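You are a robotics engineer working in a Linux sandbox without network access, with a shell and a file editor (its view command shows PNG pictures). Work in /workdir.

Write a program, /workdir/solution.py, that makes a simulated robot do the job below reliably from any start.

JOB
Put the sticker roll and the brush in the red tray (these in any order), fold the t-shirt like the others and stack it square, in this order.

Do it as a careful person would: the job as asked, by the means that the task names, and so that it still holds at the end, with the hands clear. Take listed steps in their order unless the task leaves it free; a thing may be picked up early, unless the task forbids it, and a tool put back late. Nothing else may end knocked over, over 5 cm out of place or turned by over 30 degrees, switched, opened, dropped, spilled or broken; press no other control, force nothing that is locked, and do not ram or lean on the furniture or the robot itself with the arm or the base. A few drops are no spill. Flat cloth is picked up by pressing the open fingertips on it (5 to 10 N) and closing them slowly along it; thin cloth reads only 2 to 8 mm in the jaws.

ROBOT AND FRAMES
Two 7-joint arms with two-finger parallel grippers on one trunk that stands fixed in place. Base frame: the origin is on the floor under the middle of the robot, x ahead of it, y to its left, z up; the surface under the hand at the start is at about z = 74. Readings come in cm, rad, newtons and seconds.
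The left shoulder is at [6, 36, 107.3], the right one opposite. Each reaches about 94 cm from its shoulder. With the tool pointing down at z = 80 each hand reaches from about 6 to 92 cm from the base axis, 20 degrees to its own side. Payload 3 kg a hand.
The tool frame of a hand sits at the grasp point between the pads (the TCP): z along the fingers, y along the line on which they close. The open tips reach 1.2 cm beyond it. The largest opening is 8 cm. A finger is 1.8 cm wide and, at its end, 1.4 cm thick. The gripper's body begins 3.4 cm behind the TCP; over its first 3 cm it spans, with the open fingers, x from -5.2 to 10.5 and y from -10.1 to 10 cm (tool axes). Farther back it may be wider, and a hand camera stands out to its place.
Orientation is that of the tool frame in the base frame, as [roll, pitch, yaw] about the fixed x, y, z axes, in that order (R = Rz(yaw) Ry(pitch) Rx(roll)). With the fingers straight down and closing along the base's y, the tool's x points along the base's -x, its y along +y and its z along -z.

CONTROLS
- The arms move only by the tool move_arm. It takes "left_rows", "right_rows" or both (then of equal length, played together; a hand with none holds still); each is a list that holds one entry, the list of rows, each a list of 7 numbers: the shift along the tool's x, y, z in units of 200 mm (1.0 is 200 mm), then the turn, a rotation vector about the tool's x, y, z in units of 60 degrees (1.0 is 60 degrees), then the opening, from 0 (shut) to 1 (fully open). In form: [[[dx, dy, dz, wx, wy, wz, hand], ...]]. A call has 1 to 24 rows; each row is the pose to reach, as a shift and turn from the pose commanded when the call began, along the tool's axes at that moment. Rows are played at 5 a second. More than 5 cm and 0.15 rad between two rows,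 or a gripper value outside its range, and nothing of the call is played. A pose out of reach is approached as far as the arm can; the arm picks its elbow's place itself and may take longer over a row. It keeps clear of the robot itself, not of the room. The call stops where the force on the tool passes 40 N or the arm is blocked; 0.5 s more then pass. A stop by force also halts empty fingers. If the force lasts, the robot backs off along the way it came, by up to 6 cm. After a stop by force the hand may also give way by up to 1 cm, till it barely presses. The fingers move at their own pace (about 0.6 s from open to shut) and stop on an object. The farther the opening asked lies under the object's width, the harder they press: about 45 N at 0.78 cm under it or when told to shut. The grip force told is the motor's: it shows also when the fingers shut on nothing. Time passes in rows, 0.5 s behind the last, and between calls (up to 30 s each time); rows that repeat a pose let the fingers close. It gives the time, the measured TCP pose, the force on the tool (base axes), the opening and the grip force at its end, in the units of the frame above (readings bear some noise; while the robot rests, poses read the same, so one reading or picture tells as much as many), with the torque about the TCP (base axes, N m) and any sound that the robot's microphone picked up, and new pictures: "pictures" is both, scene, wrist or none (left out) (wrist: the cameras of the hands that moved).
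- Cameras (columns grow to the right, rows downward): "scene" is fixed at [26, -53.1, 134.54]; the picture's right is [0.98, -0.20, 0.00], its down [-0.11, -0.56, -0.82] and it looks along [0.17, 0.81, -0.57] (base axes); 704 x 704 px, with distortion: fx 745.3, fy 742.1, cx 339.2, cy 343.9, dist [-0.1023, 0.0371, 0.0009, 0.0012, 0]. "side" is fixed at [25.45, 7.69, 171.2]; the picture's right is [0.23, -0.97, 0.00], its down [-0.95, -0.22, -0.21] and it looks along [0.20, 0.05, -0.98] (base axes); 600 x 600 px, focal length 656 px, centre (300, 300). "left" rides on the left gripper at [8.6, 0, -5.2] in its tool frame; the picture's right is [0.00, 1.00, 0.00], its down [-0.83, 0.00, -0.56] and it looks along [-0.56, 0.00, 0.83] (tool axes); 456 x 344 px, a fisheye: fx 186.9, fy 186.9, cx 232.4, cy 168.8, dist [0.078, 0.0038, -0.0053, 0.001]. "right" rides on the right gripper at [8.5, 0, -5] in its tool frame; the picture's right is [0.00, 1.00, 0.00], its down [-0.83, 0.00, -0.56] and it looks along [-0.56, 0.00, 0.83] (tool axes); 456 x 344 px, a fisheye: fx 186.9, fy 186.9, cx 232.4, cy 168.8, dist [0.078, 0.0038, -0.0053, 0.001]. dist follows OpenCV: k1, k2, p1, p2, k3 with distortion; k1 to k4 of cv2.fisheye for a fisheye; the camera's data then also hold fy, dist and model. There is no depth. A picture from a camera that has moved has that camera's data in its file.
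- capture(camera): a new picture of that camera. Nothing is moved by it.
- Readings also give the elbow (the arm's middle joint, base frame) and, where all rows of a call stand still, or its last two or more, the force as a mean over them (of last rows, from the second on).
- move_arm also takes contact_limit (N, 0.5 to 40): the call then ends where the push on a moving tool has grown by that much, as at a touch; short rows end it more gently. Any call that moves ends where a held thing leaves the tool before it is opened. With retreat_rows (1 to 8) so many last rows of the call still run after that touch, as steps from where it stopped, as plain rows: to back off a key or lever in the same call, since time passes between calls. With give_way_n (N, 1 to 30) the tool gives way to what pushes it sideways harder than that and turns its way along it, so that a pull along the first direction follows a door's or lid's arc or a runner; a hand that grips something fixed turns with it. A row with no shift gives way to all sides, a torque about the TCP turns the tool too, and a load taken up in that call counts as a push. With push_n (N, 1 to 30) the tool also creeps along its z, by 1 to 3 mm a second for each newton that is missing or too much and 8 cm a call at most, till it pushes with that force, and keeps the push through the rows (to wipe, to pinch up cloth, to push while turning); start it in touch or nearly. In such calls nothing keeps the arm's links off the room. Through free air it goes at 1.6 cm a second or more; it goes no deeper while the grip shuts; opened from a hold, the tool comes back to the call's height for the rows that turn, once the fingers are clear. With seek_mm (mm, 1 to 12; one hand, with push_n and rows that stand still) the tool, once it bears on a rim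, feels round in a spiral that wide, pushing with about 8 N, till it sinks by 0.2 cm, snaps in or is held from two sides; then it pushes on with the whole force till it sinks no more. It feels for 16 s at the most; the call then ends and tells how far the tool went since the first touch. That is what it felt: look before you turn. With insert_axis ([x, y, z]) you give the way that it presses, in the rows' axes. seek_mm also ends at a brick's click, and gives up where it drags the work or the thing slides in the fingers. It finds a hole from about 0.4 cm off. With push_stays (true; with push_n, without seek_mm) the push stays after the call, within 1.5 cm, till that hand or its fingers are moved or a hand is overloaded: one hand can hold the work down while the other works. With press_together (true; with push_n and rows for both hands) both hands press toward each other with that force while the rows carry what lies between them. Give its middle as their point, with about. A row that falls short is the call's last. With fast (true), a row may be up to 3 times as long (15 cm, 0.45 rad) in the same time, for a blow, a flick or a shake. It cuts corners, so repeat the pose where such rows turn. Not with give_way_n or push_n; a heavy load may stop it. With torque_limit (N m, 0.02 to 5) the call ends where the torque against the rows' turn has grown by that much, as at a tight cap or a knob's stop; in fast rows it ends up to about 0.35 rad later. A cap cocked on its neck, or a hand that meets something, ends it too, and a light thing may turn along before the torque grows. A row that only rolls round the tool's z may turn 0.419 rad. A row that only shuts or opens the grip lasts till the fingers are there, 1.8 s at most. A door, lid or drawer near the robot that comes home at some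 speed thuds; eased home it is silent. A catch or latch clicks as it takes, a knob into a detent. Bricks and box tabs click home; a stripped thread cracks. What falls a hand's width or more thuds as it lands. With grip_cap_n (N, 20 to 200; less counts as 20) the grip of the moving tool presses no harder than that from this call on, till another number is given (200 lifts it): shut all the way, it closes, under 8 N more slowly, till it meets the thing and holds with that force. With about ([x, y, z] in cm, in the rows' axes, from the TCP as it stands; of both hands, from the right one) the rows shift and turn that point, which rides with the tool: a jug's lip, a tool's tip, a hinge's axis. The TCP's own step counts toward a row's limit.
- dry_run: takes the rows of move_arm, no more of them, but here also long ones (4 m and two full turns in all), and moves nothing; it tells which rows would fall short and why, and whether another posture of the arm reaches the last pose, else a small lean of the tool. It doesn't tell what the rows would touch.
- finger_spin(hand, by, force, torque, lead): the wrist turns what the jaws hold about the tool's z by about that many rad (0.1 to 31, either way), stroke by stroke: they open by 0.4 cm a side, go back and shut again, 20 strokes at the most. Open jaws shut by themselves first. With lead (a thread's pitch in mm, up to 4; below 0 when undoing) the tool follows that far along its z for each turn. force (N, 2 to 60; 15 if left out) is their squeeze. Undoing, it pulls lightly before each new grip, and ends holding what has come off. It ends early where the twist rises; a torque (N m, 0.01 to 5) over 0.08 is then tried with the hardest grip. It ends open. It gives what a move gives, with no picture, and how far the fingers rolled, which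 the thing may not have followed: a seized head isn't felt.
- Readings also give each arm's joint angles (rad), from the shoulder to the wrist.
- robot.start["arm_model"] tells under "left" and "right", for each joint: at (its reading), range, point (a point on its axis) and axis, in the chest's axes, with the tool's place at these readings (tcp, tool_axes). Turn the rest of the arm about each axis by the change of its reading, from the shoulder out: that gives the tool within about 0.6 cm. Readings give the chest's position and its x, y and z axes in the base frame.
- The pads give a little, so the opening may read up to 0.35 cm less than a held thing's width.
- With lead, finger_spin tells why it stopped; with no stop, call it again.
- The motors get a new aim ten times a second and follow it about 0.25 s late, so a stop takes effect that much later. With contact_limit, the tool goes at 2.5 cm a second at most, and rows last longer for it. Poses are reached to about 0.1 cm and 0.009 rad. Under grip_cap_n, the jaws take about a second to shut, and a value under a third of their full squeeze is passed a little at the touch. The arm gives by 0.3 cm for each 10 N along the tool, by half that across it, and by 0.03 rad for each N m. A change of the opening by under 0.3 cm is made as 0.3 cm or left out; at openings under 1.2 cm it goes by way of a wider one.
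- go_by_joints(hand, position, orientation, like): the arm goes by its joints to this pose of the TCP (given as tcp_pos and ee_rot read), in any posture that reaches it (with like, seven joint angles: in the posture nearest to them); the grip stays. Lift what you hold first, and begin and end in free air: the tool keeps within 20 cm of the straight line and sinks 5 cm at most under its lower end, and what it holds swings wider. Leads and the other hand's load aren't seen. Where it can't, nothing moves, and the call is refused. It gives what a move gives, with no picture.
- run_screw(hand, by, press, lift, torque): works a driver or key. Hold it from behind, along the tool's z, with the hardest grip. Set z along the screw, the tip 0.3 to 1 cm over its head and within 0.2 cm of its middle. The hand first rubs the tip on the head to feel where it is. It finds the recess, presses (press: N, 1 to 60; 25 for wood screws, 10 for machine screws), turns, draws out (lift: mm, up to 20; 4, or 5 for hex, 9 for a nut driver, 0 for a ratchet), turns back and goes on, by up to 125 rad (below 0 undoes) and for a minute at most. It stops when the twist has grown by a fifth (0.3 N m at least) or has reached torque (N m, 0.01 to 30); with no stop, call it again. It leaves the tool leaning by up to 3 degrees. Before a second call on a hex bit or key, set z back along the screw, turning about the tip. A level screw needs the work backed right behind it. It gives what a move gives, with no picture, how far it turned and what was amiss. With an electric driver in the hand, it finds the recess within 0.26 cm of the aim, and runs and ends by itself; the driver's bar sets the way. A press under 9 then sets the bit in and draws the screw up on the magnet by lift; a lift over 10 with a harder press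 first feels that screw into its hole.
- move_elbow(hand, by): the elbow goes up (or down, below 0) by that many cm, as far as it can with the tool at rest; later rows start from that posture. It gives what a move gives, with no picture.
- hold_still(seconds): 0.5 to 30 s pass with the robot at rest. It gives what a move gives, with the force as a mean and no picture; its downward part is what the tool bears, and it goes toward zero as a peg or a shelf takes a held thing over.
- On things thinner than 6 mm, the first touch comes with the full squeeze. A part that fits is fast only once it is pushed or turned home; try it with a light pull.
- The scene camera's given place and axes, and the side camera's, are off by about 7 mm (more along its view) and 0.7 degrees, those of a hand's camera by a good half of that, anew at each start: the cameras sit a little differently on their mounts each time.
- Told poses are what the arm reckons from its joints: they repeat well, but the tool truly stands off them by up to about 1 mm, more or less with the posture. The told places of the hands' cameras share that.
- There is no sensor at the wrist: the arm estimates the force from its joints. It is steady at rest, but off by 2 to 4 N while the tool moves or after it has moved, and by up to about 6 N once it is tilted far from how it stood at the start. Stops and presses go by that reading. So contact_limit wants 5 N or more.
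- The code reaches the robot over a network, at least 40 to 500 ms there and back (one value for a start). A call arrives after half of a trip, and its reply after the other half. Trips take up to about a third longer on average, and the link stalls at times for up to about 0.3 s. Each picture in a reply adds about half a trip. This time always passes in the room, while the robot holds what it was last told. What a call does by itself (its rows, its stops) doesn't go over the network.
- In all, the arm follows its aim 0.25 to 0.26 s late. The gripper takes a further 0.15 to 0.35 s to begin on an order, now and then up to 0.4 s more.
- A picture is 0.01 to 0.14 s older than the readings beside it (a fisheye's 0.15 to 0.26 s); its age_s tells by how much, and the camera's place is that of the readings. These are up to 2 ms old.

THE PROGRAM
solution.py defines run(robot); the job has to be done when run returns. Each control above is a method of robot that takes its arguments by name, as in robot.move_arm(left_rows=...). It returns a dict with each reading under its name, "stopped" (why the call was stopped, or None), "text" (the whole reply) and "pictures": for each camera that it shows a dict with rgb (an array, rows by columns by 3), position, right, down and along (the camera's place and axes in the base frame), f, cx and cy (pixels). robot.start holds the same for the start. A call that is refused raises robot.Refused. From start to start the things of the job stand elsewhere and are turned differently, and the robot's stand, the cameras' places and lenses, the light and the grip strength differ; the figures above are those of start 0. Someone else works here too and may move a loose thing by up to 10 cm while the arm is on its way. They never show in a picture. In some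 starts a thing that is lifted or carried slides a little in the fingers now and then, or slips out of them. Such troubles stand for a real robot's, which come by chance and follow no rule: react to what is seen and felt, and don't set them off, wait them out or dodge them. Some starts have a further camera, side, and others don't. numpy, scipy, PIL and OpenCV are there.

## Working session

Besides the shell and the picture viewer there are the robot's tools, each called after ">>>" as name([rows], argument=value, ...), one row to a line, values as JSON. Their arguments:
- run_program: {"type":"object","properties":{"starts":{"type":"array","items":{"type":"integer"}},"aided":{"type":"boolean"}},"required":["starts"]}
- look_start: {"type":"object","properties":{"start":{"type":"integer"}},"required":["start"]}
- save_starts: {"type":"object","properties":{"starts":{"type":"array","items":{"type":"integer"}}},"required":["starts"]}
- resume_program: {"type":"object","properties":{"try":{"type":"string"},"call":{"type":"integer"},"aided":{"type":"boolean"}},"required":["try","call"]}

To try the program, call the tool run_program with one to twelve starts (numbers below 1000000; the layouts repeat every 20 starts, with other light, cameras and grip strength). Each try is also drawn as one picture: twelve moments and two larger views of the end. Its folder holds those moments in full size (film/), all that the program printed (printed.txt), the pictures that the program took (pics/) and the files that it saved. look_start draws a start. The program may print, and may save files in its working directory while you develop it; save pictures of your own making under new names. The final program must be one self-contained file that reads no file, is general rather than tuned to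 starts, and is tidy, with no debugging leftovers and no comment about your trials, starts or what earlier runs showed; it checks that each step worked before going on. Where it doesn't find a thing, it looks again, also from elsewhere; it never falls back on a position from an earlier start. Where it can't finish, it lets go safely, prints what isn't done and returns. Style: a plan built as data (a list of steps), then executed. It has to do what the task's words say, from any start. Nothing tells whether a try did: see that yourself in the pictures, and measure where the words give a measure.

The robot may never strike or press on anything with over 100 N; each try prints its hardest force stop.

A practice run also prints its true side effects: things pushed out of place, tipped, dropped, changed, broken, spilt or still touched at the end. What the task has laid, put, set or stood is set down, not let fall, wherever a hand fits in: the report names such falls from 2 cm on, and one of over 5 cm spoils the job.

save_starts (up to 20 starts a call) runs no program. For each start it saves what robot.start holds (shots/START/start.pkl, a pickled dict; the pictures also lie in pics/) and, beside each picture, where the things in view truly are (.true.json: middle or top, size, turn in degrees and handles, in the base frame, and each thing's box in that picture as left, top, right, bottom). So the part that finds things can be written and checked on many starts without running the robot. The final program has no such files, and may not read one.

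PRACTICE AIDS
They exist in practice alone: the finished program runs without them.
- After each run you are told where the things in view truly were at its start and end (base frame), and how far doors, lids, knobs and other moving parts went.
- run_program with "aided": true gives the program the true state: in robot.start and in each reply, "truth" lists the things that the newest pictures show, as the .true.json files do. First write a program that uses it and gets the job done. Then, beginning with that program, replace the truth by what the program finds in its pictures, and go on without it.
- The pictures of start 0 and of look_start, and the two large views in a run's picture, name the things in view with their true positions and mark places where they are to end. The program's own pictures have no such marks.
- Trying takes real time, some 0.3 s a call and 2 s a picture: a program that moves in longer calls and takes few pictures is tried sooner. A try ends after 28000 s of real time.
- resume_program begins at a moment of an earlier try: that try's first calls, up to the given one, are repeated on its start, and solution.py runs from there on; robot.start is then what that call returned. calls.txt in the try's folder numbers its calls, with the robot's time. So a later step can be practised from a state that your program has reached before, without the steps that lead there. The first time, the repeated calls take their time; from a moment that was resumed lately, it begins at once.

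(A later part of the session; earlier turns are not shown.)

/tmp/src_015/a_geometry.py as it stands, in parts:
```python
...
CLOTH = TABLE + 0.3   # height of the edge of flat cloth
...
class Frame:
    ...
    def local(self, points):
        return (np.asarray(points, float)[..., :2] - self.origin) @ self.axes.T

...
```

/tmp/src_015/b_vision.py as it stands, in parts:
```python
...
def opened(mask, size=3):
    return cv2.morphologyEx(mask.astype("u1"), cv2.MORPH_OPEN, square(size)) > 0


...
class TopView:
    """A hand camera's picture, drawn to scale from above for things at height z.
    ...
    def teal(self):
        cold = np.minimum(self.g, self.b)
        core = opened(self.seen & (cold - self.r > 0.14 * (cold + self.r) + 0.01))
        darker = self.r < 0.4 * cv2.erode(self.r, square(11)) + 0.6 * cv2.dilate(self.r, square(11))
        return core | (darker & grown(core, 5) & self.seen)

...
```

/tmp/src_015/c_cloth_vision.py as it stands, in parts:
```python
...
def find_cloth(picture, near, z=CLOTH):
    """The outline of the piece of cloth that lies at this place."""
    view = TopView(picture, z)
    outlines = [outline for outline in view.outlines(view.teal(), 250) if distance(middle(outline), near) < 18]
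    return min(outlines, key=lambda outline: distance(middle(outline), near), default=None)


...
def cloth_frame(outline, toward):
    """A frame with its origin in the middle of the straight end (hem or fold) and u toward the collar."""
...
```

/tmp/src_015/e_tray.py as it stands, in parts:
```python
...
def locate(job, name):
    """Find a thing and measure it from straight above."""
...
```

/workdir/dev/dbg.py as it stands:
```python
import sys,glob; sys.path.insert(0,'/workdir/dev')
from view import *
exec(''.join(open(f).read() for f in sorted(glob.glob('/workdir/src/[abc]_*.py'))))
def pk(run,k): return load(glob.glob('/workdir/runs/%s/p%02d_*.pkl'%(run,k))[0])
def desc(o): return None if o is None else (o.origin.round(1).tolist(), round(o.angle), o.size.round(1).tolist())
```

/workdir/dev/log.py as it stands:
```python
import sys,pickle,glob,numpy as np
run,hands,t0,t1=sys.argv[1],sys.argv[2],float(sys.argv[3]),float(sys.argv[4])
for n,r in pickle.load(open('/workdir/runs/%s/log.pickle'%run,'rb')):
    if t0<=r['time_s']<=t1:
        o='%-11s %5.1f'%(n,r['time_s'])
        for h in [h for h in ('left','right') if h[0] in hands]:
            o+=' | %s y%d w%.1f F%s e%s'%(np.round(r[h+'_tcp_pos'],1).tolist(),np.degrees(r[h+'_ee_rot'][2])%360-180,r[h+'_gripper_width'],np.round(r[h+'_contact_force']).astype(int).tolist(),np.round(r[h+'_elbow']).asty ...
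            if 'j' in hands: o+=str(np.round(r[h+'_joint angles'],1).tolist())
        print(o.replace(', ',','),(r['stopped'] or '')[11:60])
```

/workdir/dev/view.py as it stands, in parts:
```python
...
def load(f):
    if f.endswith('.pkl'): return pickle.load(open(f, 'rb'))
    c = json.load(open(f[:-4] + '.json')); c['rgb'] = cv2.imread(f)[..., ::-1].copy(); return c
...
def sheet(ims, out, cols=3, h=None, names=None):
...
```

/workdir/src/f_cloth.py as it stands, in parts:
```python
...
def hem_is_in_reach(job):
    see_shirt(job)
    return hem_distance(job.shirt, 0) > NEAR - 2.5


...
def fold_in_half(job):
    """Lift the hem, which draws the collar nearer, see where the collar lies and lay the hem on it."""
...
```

View /workdir/v/a.jpg

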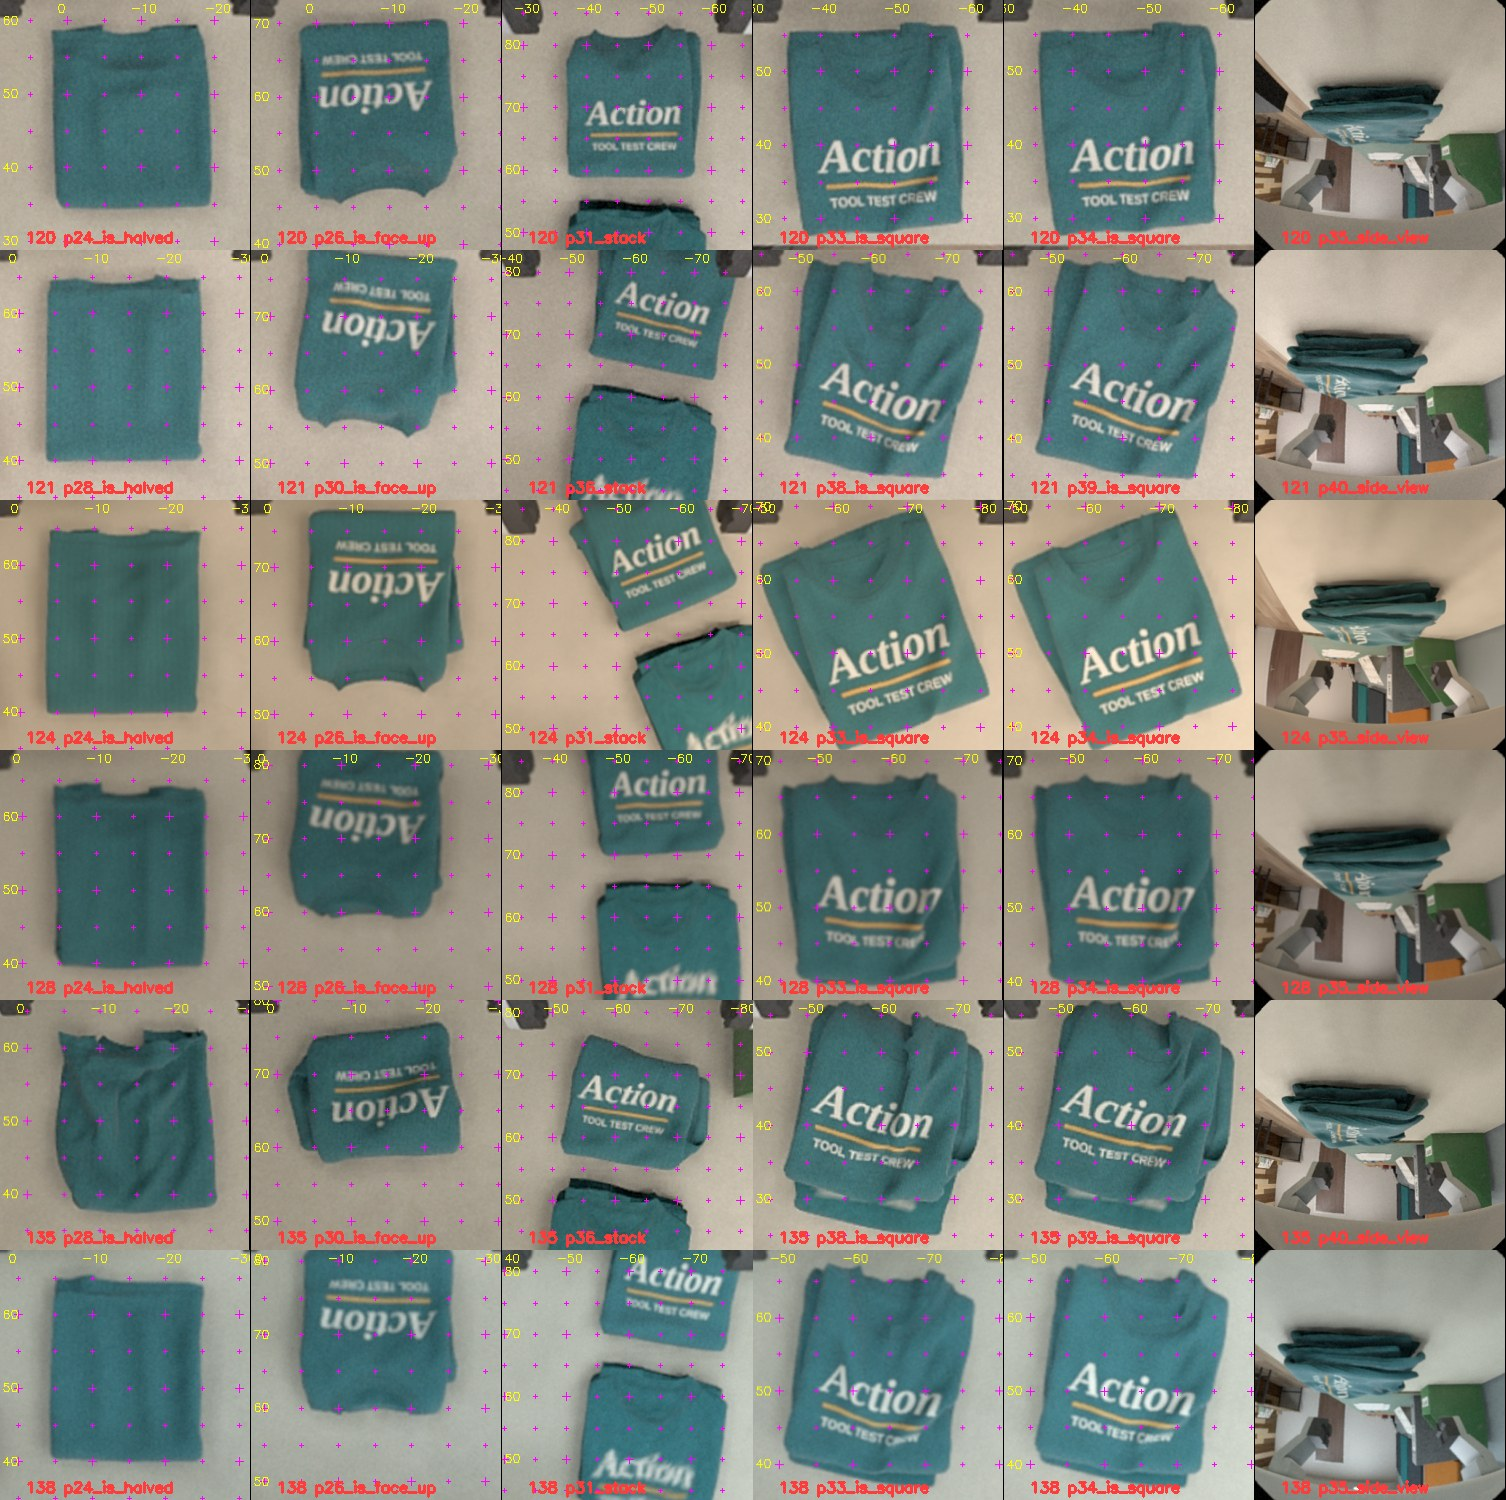

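```bash
cd /workdir; ls runs/016_start122 runs/016_start136 | tr '\n' ' '; python3 - <<'EOF'
exec(open('/workdir/dev/dbg.py').read())
raw=lambda c: np.clip(255*(c['rgb']/255.)**.75,0,255).astype('u1')
fs=sorted(glob.glob('runs/016_start122/p*lined*.pkl'))+sorted(glob.glob('runs/016_start136/p*locate.pkl'))[2:6]
sheet([raw(load(f)) for f in fs],'v/a.jpg',4,344,[f[-30:] for f in fs])
for run in sorted(glob.glob('runs/01[56]_*')):
    fs=sorted(glob.glob(run+'/p*hem_is_in_reach.pkl')); gs=sorted(glob.glob(run+'/p*fold_in_half.pkl'))
    if not fs or not gs: continue
    p=load(fs[-1]); o=find_cloth(p,p['position'][:2]); S=cloth_frame(o,0); u,v=S.local(o).T
    prof=[(v[abs(u-k)<1].max(),v[abs(u-k)<1].min()) for k in (2,14,25,35,45)]
    view=TopView(load(gs[0]),CLOTH+0.3,60); uu,vv=S.local(view.xy[opened(view.teal())]).T
    end=uu[(abs(vv)<8)&(uu<S.size[0]+2)].max(); q=[(vv[(abs(uu-end+k)<1)&(abs(vv)<14)].max(),vv[(abs(uu-end+k)<1)&(abs(vv)<14)].min()) for k in (5,12)]
    print(run[-3:],' '.join('%.1f/%.1f'%x for x in prof),'| end %.1f'%end,' '.join('%.1f/%.1f'%x for x in q))
EOF
python3 dev/log.py 016_start122 rj 225 300 | cut -c1-200
```

```text
runs/016_start122: calls.txt film film.png log.pickle p01_survey.pkl p02_survey.pkl p03_survey.pkl p04_survey.pkl p05_survey.pkl p06_survey.pkl p07_locate.pkl p08_locate.pkl p09_pick_up.pkl p10_locate.pkl p11_locate.pkl p12_locate.pkl p13_locate.pkl p14_pick_up.pkl p15_locate.pkl p16_locate.pkl p17_side_is_in.pkl p18_side_is_in.pkl p19_side_is_in.pkl p20_side_is_in.pkl p21_hem_is_in_reach.pkl p22_is_halved.pkl p23_fold_in_half.pkl p24_is_halved.pkl p25_is_face_up.pkl p26_is_face_up.pkl p27_see_pile.pkl p28_is_lined_up.pkl p29_is_lined_up.pkl p30_is_lined_up.pkl p31_is_lined_up.pkl p32_is_stacked.pkl p33_stack.pkl p34_is_stacked.pkl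 p35_stack.pkl p36_is_stacked.pkl p37_stack.pkl p38_is_stacked.pkl pics printed.txt solution.py  runs/016_start136: calls.txt film film.png log.pickle p01_survey.pkl p02_survey.pkl p03_survey.pkl p04_survey.pkl p05_survey.pkl p06_survey.pkl p07_locate.pkl p08_locate.pkl p09_pick_up.pkl p10_locate.pkl p11_locate.pkl p12_locate.pkl p13_locate.pkl p14_locate.pkl p15_locate.pkl p16_locate.pkl p17_locate.pkl p18_locate.pkl p19_locate.pkl p20_locate.pkl p21_locate.pkl p22_locate.pkl p23_locate.pkl p24_locate.pkl p25_locate.pkl p26_locate.pkl p27_locate.pkl p28_locate.pkl p29_locate.pkl p30_locate.pkl p31_locate.pkl p32_locate.pkl p33_locate.pkl p34_locate.pkl p35_locate.pkl p36_locate.pkl p37_locate.pkl p38_locate.pkl p39_locate.pkl p40_locate.pkl p41_locate.pkl p42_locate.pkl p43_locate.pkl p44_locate.pkl p45_locate.pkl p46_locate.pkl p47_locate.pkl p48_locate.pkl p49_locate.pkl p50_locate.pkl p51_locate.pkl p52_locate.pkl p53_locate.pkl p54_locate.pkl p55_locate.pkl p56_locate.pkl p57_locate.pkl p58_locate.pkl p59_locate.pkl p60_locate.pkl p61_locate.pkl p62_locate.pkl p63_locate.pkl p64_locate.pkl p65_locate.pkl p66_locate.pkl p67_locate.pkl p68_locate.pkl p69_locate.pkl p70_locate.pkl p71_locate.pkl p72_locate.pkl p73_locate.pkl p74_locate.pkl p75_locate.pkl p76_locate.pkl pics printed.txt solution.py 100 10.4/-10.4 10.3/-10.3 10.1/-9.9 9.9/-9.8 9.4/-9.6 | end 29.2 9.8/-9.2 10.0/-9.6
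101 10.2/-10.5 10.3/-10.2 9.9/-10.0 9.5/-9.9 8.5/-9.6 | end 28.4 8.5/-10.0 9.1/-10.1
102 9.7/-9.7 10.0/-10.0 10.0/-9.9 9.8/-9.6 9.4/-9.1 | end 28.7 8.3/-10.4 8.5/-10.8
103 9.6/-9.5 10.3/-10.4 10.3/-10.2 9.8/-9.9 8.8/-9.4 | end 29.0 8.0/-10.5 8.7/-10.9
105 10.2/-10.5 10.3/-10.2 9.9/-10.0 9.6/-9.9 9.0/-9.6 | end 29.7 10.1/-8.7 10.4/-8.9
107 10.2/-10.1 10.3/-10.4 10.2/-10.0 9.7/-9.6 9.1/-9.2 | end 28.5 8.5/-10.2 8.6/-10.4
109 10.7/-10.6 10.9/-11.0 10.5/-10.5 10.1/-10.0 9.3/-9.8 | end 28.9 8.1/-11.1 8.8/-11.2
110 10.5/-10.3 10.5/-10.6 10.2/-10.0 9.8/-9.1 8.8/-7.8 | end 29.3 9.1/-8.6 10.3/-9.2
112 10.0/-10.0 10.1/-10.1 9.9/-9.8 9.7/-9.7 9.3/-9.4 | end 28.8 9.9/-8.8 10.1/-9.3
113 10.3/-10.0 10.1/-10.1 9.8/-9.7 9.6/-9.4 9.2/-9.0 | end 28.6 9.7/-9.0 9.9/-9.1
114 10.1/-10.0 10.1/-10.1 9.8/-9.9 9.7/-9.6 9.1/-9.4 | end 29.1 8.7/-10.2 9.0/-10.5
117 10.3/-10.3 10.2/-10.1 9.9/-9.9 9.8/-9.7 9.0/-9.4 | end 29.9 9.0/-9.3 9.5/-9.9
120 10.1/-10.2 10.2/-10.1 10.0/-10.0 9.6/-9.9 8.7/-9.5 | end 28.5 8.0/-10.5 8.9/-10.8
121 10.3/-10.2 10.4/-10.5 10.2/-10.1 9.9/-9.8 9.2/-9.3 | end 29.3 10.3/-8.4 10.6/-8.9
122 10.1/-10.0 10.4/-10.4 10.3/-10.2 10.2/-9.8 9.8/-9.4 | end 29.1 9.2/-9.9 9.5/-10.1
123 10.0/-9.7 10.6/-10.5 10.4/-10.4 9.7/-10.0 8.7/-9.3 | end 44.4 10.0/-9.0 10.8/-9.4
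124 10.2/-10.2 10.2/-10.2 9.8/-10.0 9.3/-9.7 8.5/-9.3 | end 29.2 10.1/-7.9 10.5/-8.3
126 10.3/-10.4 10.3/-10.3 9.9/-9.8 9.5/-9.7 8.9/-9.4 | end 44.4 9.5/-9.6 9.8/-9.7
128 9.9/-10.1 10.1/-10.1 10.0/-10.0 9.7/-9.9 8.9/-9.7 | end 29.1 9.4/-9.3 9.7/-9.5
135 10.0/-10.0 10.2/-10.2 9.8/-9.7 9.6/-9.3 9.4/-8.7 | end 29.6 7.8/-10.3 8.6/-10.8
138 9.9/-9.7 10.2/-10.3 10.2/-10.0 9.9/-9.6 9.6/-9.2 | end 29.3 9.5/-9.4 9.8/-9.6
line_up     225.1 | [66.7,-14.7,76.3] y-1 w7.8 F[1,-2,5] e[33,-31,124][0.1,0.8,0.2,1.8,-0.3,0.6,0.5] 
slide       230.1 | [63.2,-14.8,76.3] y150 w7.7 F[0,0,7] e[34,-39,123][-0.3,0.8,0.6,1.9,-0.8,0.7,-1.8] 
slide       235.6 | [77.8,-42.0,76.3] y172 w7.7 F[-1,1,4] e[35,-48,116][-0.6,1.1,0.6,1.4,-0.7,0.9,-2.7] 
slide       240.4 | [76.9,-69.0,76.3] y172 w7.7 F[-1,1,3] e[31,-56,112][-0.8,1.2,0.6,1.1,-0.7,0.8,-3.2] 
slide       241.7 | [76.8,-69.0,82.0] y172 w7.7 F[1,-1,0] e[30,-56,115][-0.9,1.1,0.6,1.2,-0.7,0.9,-3.2] 
travel      247.1 | [69.1,-62.8,99.7] y28 w7.7 F[2,-2,-1] e[31,-46,126][-0.4,0.7,0.2,1.2,-0.4,1.6,-0.7] 
travel      248.8 | [67.6,-61.4,101.6] y0 w7.7 F[2,-2,-2] e[33,-46,123][-0.4,0.8,0.1,0.9,-0.2,1.9,-0.3] 
travel      252.6 | [82.0,-69.0,79.4] y-1 w7.7 F[1,-2,2] e[34,-53,113][-0.6,1.1,0.3,1.2,-0.1,0.5,-0.4] 
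reach       254.1 | [81.8,-69.1,76.8] y-1 w7.8 F[1,-1,3] e[34,-53,111][-0.6,1.2,0.3,1.1,-0.1,0.5,-0.5] 
line_up     256.4 | [81.9,-69.1,76.5] y-1 w7.8 F[0,-1,7] e[34,-53,111][-0.6,1.2,0.3,1.1,-0.1,0.5,-0.5] 
slide       262.0 | [78.3,-68.5,76.7] y112 w8.0 F[-1,-1,0] e[34,-52,113][-0.6,1.1,0.3,1.1,-0.7,0.7,-2.0] 
slide       264.8 | [76.4,-69.0,76.2] y172 w8.0 F[1,-2,4] e[31,-56,112][-0.8,1.2,0.6,1.1,-0.7,0.8,-3.2] 
slide       265.9 | [76.3,-69.0,81.8] y172 w8.0 F[0,-2,1] e[30,-56,115][-0.9,1.1,0.6,1.2,-0.7,0.9,-3.2] 
travel      271.3 | [69.0,-62.8,99.9] y28 w8.0 F[2,-2,-3] e[31,-46,126][-0.4,0.7,0.2,1.2,-0.4,1.6,-0.7] 
travel      273.2 | [67.6,-61.6,101.5] y0 w8.0 F[3,-2,-3] e[33,-46,123][-0.4,0.8,0.1,1.0,-0.3,1.8,-0.3] 
travel      277.2 | [75.9,-73.5,79.6] y-30 w8.0 F[1,-1,0] e[33,-52,116][-0.6,1.1,0.1,1.2,-0.1,0.7,0.1] 
reach       278.6 | [75.9,-73.4,76.7] y-30 w8.0 F[2,-1,3] e[34,-52,114][-0.6,1.1,0.1,1.2,-0.1,0.7,0.1] 
line_up     280.9 | [76.0,-73.4,76.5] y-30 w8.0 F[0,-1,4] e[34,-52,114][-0.6,1.1,0.1,1.2,-0.1,0.6,0.1] 
slide       283.5 | [75.3,-68.8,76.3] y-7 w8.0 F[1,-5,6] e[34,-52,115][-0.6,1.1,0.2,1.2,-0.2,0.8,-0.2] 
slide       284.8 | [75.3,-68.7,82.0] y-7 w8.0 F[0,-3,-1] e[33,-52,118][-0.6,1.0,0.2,1.2,-0.2,0.9,-0.2] 
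travel      287.5 | [67.6,-61.7,101.5] y0 w8.0 F[2,-3,-3] e[33,-47,123][-0.4,0.8,0.2,1.0,-0.3,1.8,-0.3] 
travel      289.9 | [57.0,-65.7,99.5] y0 w8.0 F[2,-1,-1] e[25,-47,132][-0.6,0.5,0.1,1.6,-0.3,1.6,-0.4] 
travel      292.4 | [67.8,-61.3,101.6] y0 w8.0 F[2,1,-2] e[33,-46,123][-0.4,0.8,0.1,0.9,-0.2,1.9,-0.3] 
give_up     294.0 | [67.8,-61.3,101.6] y0 w8.0 F[2,-1,-3] e[33,-46,123][-0.4,0.8,0.1,0.9,-0.2,1.9,-0.3] 
give_up     294.9 | [67.8,-61.3,101.6] y0 w8.0 F[2,-1,-3] e[33,-46,123][-0.4,0.8,0.1,0.9,-0.2,1.9,-0.3] 
travel      296.7 | [57.0,-65.7,99.5] y0 w8.0 F[1,-1,-3] e[25,-47,132][-0.6,0.5,0.2,1.6,-0.3,1.6,-0.4] 
travel      299.0 | [67.6,-61.6,101.6] y0 w8.0 F[1,-1,-2] e[33,-47,123][-0.4,0.8,0.2,0.9,-0.3,1.9,-0.3] 
```

View /workdir/v/a.jpg

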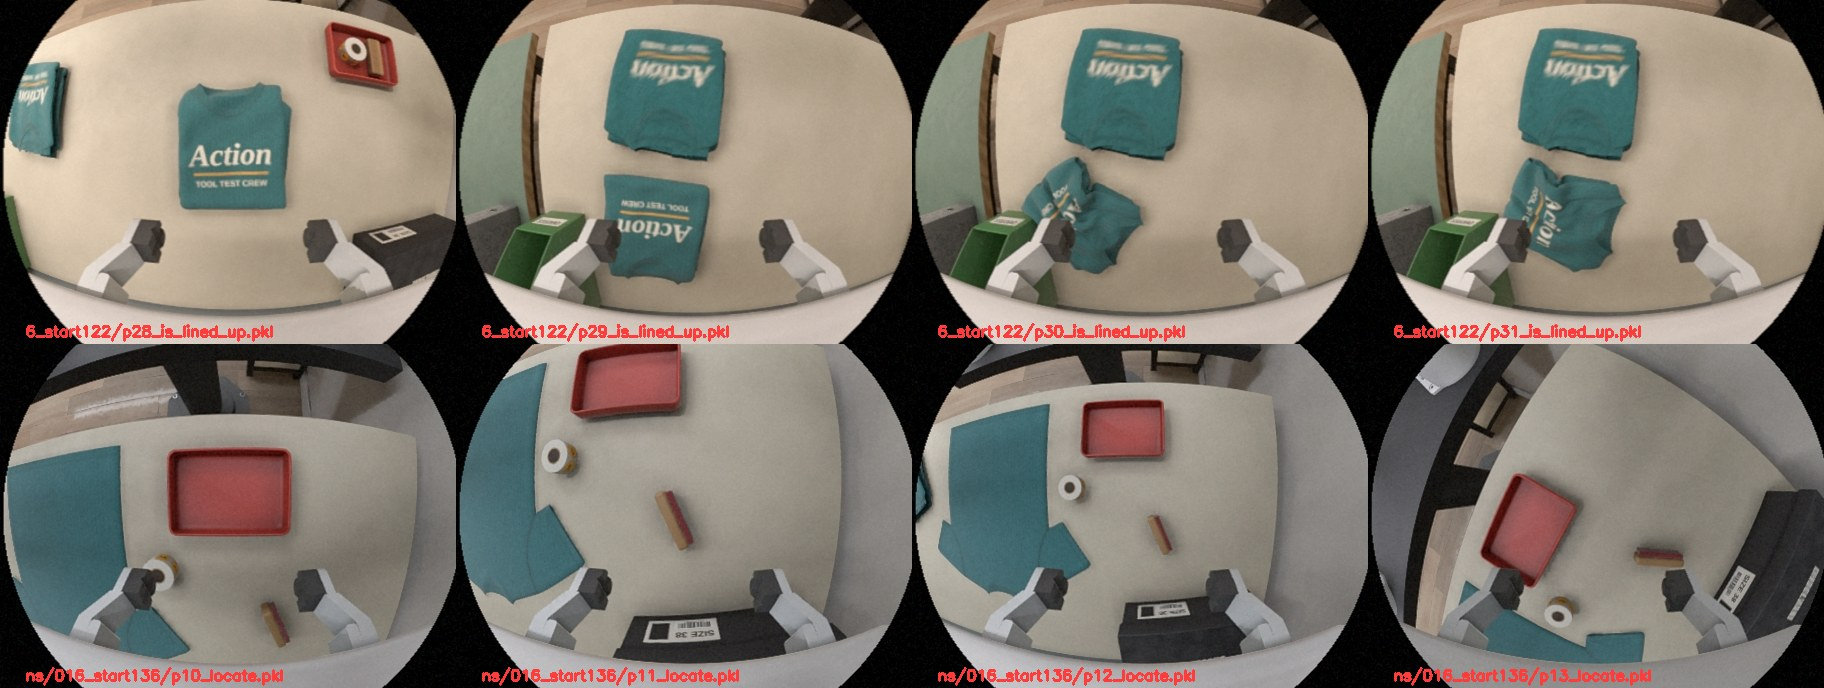

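```bash
cd /workdir; ls; wc -l src/*.py; cat src/a_geometry.py src/b_vision.py
```

```text
build.sh
dev
pics
runs
shots
solution.py
src
start0
v
   99 src/a_geometry.py
  168 src/b_vision.py
   75 src/c_cloth_vision.py
  160 src/d_motion.py
  214 src/e_tray.py
  344 src/f_cloth.py
   80 src/g_plan.py
 1140 total
"""Put the sticker roll and the brush in the red tray, then fold the t-shirt and stack it.

Lengths are in cm and angles in degrees, in the robot's base frame. Everything is
found with the hand cameras. The job is the list PLAN at the end of this file.
"""
from collections import namedtuple

import cv2
import numpy as np
from scipy.optimize import least_squares
from scipy.spatial import cKDTree
from scipy.spatial.transform import Rotation

HANDS = ("left", "right")
SHOULDER = {"left": np.array([6.0, 36.0]), "right": np.array([6.0, -36.0])}
WRIST = {"left": -60.0, "right": 60.0}     # the middle of each wrist's range of yaw
NEAR, FAR = 31.5, 75.5                     # reach from a shoulder with the fingers straight down
CAMERA = np.array([8.5, 0.0, -5.1])        # a hand camera's place in the tool frame
LEFT, RIGHT = 1, -1
UP = np.array([0.0, 0.0, 1.0])
TABLE = 74.0          # height of the table top
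CLOTH = TABLE + 0.3   # height of the edge of flat cloth
PILE = TABLE + 4.0    # height of the top of the pile
CLEAR = TABLE + 16.0  # fingertips at this height clear the things on the table
TIP = 1.2             # the fingertips reach this far beyond the TCP
OPEN = 8.0            # largest opening of a gripper
PIXELS = 6.0          # pixels per cm in a top view


class Failed(Exception):
    """A step could not be done."""


# ---------------------------------------------------------------- geometry

def unit(angle):
    return np.stack([np.cos(np.radians(angle)), np.sin(np.radians(angle))], -1)


def heading(way):
    return float(np.degrees(np.arctan2(way[1], way[0])))


def nearest(angle, to, period=360.0):
    """The angle that is equal to `angle` modulo `period` and lies nearest to `to`."""
    return to + (angle - to + period / 2) % period - period / 2


def distance(a, b):
    return float(np.linalg.norm(np.asarray(a)[:2] - np.asarray(b)[:2]))


def level(way):
    return np.array([way[0], way[1], 0.0])


def turn(axis, angle):
    return Rotation.from_rotvec(np.radians(angle) * np.asarray(axis, float)).as_matrix()


def area(outline):
    return cv2.contourArea(outline.astype("f4"))


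def middle(outline):
    m = cv2.moments(outline.astype("f4"))
    return np.array([m["m10"], m["m01"]]) / m["m00"]


def grid(us, vs):
    return np.stack(np.meshgrid(us, vs), -1).reshape(-1, 2)


class Frame:
    """Level axes: u runs along `angle`, v to the left of it. `size` is that of the thing it sits in."""

    def __init__(self, origin, angle, size=(0.0, 0.0)):
        self.origin, self.angle, self.size = np.array(origin, float), float(angle), np.array(size, float)
        self.axes = np.array([unit(angle), unit(angle + 90)])

    def local(self, points):
        return (np.asarray(points, float)[..., :2] - self.origin) @ self.axes.T

    def world(self, points):
        return self.origin + np.asarray(points, float) @ self.axes

    def outside(self, points):
        """How far points lie outside the thing's rectangle; below zero inside it."""
        over = abs(self.local(points)) - self.size / 2
        return np.linalg.norm(np.maximum(over, 0), axis=-1) + np.minimum(over.max(-1), 0)


def rectangle(points, along=None):
    """The smallest rectangle round the points, with u along its long side or nearest to `along`."""
    centre, (a, b), angle = cv2.minAreaRect(points.astype("f4"))
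    angle = nearest(angle + 90 * (b > a), 0, 180) if along is None else nearest(angle, along, 90)
    return Frame(centre, angle, np.ptp(Frame(centre, angle).local(points), axis=0))


# ---------------------------------------------------------------- seeing

def camera_axes(picture):
    return np.array([picture["right"], picture["down"], picture["along"]], float)


def remounted(picture, error):
    """The picture, its camera shifted by error[:3] and turned by error[3:] in the camera's own axes."""
    axes = camera_axes(picture)
    right, down, along = Rotation.from_rotvec(error[3:], degrees=True).as_matrix().T @ axes
    return dict(picture, position=picture["position"] + error[:3] @ axes, right=right, down=down, along=along)


def fisheye(picture, points):
    """Pixel columns and rows of points, and their angles off the optical axis in rad."""
    x, y, z = np.moveaxis((points - picture["position"]) @ camera_axes(picture).T, -1, 0)
    radius = np.hypot(x, y) + 1e-9
    off = np.arctan2(radius, z)
    gain = off * np.polyval([*picture["dist"][3::-1], 1.0], off ** 2) / radius
    return picture["cx"] + picture["f"] * x * gain, picture["cy"] + picture["fy"] * y * gain, off


def square(size):
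    return np.ones((size, size), "u1")


def opened(mask, size=3):
    return cv2.morphologyEx(mask.astype("u1"), cv2.MORPH_OPEN, square(size)) > 0


def grown(mask, size):
    return cv2.dilate(mask.astype("u1"), square(size)) > 0


class TopView:
    """A hand camera's picture, drawn to scale from above for things at height z.

    Its colours are relative to those of the table, which is (1, 1, 1).
    """

    def __init__(self, picture, z, reach=50.0):
        self.eye = np.asarray(picture["position"], float)
        self.corner = self.eye[:2] - reach
        steps = np.arange(0, 2 * reach, 1 / PIXELS)
        self.xy = self.corner + np.stack(np.meshgrid(steps, steps), -1)
        col, row, off = fisheye(picture, np.dstack([self.xy, np.full(self.xy.shape[:2], z)]))
        height, width = picture["rgb"].shape[:2]
        self.seen = (off < 1.1) & (col > 1) & (col < width - 2) & (row > 1) & (row < 0.85 * height)
        self.clear = self.seen & (row < 0.6 * height)    # the fingers never show here
        smooth = cv2.GaussianBlur(picture["rgb"].astype("f4"), (0, 0), 0.6)
        rgb = cv2.remap(smooth, col.astype("f4"), row.astype("f4"), cv2.INTER_LINEAR)
        pale = self.clear & (np.ptp(rgb, axis=2) < 0.3 * rgb.max(2)) & (off < 0.9)
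        pale &= rgb.max(2) > 0.6 * np.percentile(rgb.max(2)[pale], 80)
        self.r, self.g, self.b = np.moveaxis(rgb / np.median(rgb[pale], axis=0) + 1e-3, -1, 0).copy()

    def table(self):
        high, low = np.maximum.reduce([self.r, self.g, self.b]), np.minimum.reduce([self.r, self.g, self.b])
        return self.seen & (low > 0.3) & (high < 1.22 * low)

    def teal(self):
        cold = np.minimum(self.g, self.b)
        core = opened(self.seen & (cold - self.r > 0.14 * (cold + self.r) + 0.01))
        darker = self.r < 0.4 * cv2.erode(self.r, square(11)) + 0.6 * cv2.dilate(self.r, square(11))
        return core | (darker & grown(core, 5) & self.seen)

    def red(self):
        return opened(self.seen & (self.r > 1.7 * self.g) & (self.g < 1.3 * self.b + 0.03) & (self.r > 0.15))

    def brown(self):
        r, g, b = (cv2.blur(colour, (3, 3)) for colour in (self.r, self.g, self.b))
        return opened(self.seen & (r > 1.08 * g) & (g > 1.05 * b) & (r > 1.2 * b) & (r < 1.52 * g) & (r > 0.25), 5)

    def yellow(self):
        return self.seen & (self.g > 2.0 * self.b) & (self.r > self.g) & (self.r < 1.7 * self.g) & (self.g > 0.2)

    def dark(self):
        return opened(self.seen & (np.maximum.reduce([self.r, self.g, self.b]) < 0.35) & ~self.teal())

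    def sample(self, image, points):
        col, row = np.moveaxis(np.round((points - self.corner) * PIXELS).astype(int), -1, 0)
        return image[np.clip(row, 0, len(image) - 1), np.clip(col, 0, len(image) - 1)]

    def outlines(self, mask, least):
        """Outlines of the patches in the mask that cover at least so many square cm, largest first."""
        found = cv2.findContours(opened(mask).astype("u1"), cv2.RETR_EXTERNAL, cv2.CHAIN_APPROX_NONE)[0]
        found = [self.corner + contour[:, 0] / PIXELS for contour in found]
        return sorted((outline for outline in found if area(outline) > least), key=area, reverse=True)

    def inside(self, outline, margin=0.0):
        mask = np.zeros(self.seen.shape, "u1")
        cv2.fillPoly(mask, [np.round((outline - self.corner) * PIXELS).astype("i4")], 1)
        return cv2.erode(mask, square(1 + 2 * round(margin * PIXELS))) > 0


def mount_error(pictures):
    """How a camera sits off its told place: what makes its pictures of the flat shirt agree."""
    edges = []
    for picture in pictures:
        view = TopView(picture, CLOTH)
        for outline in view.outlines(view.teal(), 650)[:1]:
            along = np.roll(outline, -5, 0) - np.roll(outline, 5, 0)
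            normal = along[:, ::-1] * [-1, 1] / (np.linalg.norm(along, axis=1, keepdims=True) + 1e-9)
            smooth = np.mean([np.roll(outline, k, 0) for k in range(-2, 3)], axis=0)
            keep = view.sample(view.table() & view.clear, outline + 0.9 * normal)
            rays = (np.c_[smooth, np.full(len(smooth), CLOTH)] - view.eye) @ camera_axes(picture).T
            edges.append((picture, rays[keep][::2], normal[keep][::2]))

    def on_table(error):
        places = []
        for picture, rays, _ in edges:
            moved = remounted(picture, error)
            ways = rays @ camera_axes(moved)
            places.append((moved["position"] + ways * (CLOTH - moved["position"][2]) / ways[:, 2:])[:, :2])
        return places

    error = np.zeros(6)
    for within in (2.5, 1.2, 0.6):
        places, pairs = on_table(error), []
        for i in range(len(edges)):
            for j in range(i):
                gap, match = cKDTree(places[j]).query(places[i])
                good = (gap < within) & (np.sum(edges[i][2] * edges[j][2][match], axis=1) > 0.9)
                pairs.append((i, np.flatnonzero(good), j, match[good]))

        def misfit(guess):
            at = on_table(guess)
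            gaps = [np.sum((at[i][a] - at[j][b]) * edges[j][2][b], axis=1) for i, a, j, b in pairs]
            return np.concatenate([*gaps, 0.8 * guess])

        error = least_squares(misfit, error, loss="soft_l1", f_scale=0.25).x
    return error


def find_tray(picture):
    view = TopView(picture, TABLE + 3.0)
    for outline in view.outlines(view.red(), 120):
        tray = rectangle(outline)
        whole = view.sample(view.seen, tray.world(tray.local(outline) * 1.1)).all()
        if whole and 15 < tray.size[0] < 22 and 10 < tray.size[1] < 16 and area(outline) > 0.8 * tray.size.prod():
            yield tray


def find_brush(picture):
    """The brush is a brown block with table, tray or cloth all round it."""
    view = TopView(picture, TABLE + 1.6)
    ground = view.table() | grown(view.red(), 5) | view.teal()
    for outline in view.outlines(view.brown() & ~grown(opened(view.yellow()), 3), 12):
        brush = rectangle(outline)
        length, width = brush.size
        around = brush.world(unit(np.arange(0, 360, 10)) * (brush.size * 0.6 + 1.0))
        if 6.5 < length < 11.5 and 1.8 < width < 5.5 and view.sample(ground, around).mean() > 0.65:
            yield brush


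def find_roll(picture):
    """The roll is a white ring round a dark hole."""
    view = TopView(picture, TABLE + 3.0)
    pale = cv2.GaussianBlur(np.minimum.reduce([view.r, view.g, view.b]) * view.seen, (0, 0), 1.0)
    shifts = np.round(1.9 * PIXELS * unit(np.arange(0, 360, 30))).astype(int)
    ring = np.min([np.roll(pale, shift, (0, 1)) for shift in shifts], axis=0)
    hole = cv2.dilate(pale, cv2.getStructuringElement(cv2.MORPH_ELLIPSE, (7, 7)))
    score = np.where(ring > 0.6, (ring - hole) / (ring + 1e-3), 0)
    if score.max() > 0.3:
        near = np.linalg.norm(view.xy - view.xy.reshape(-1, 2)[score.argmax()], axis=2) < 1.9
        darkness = np.maximum(0.8 * np.percentile(pale[near], 80) - pale[near], 0).clip(0, 0.25)
        yield Frame(np.average(view.xy[near], axis=0, weights=darkness), 0)
```

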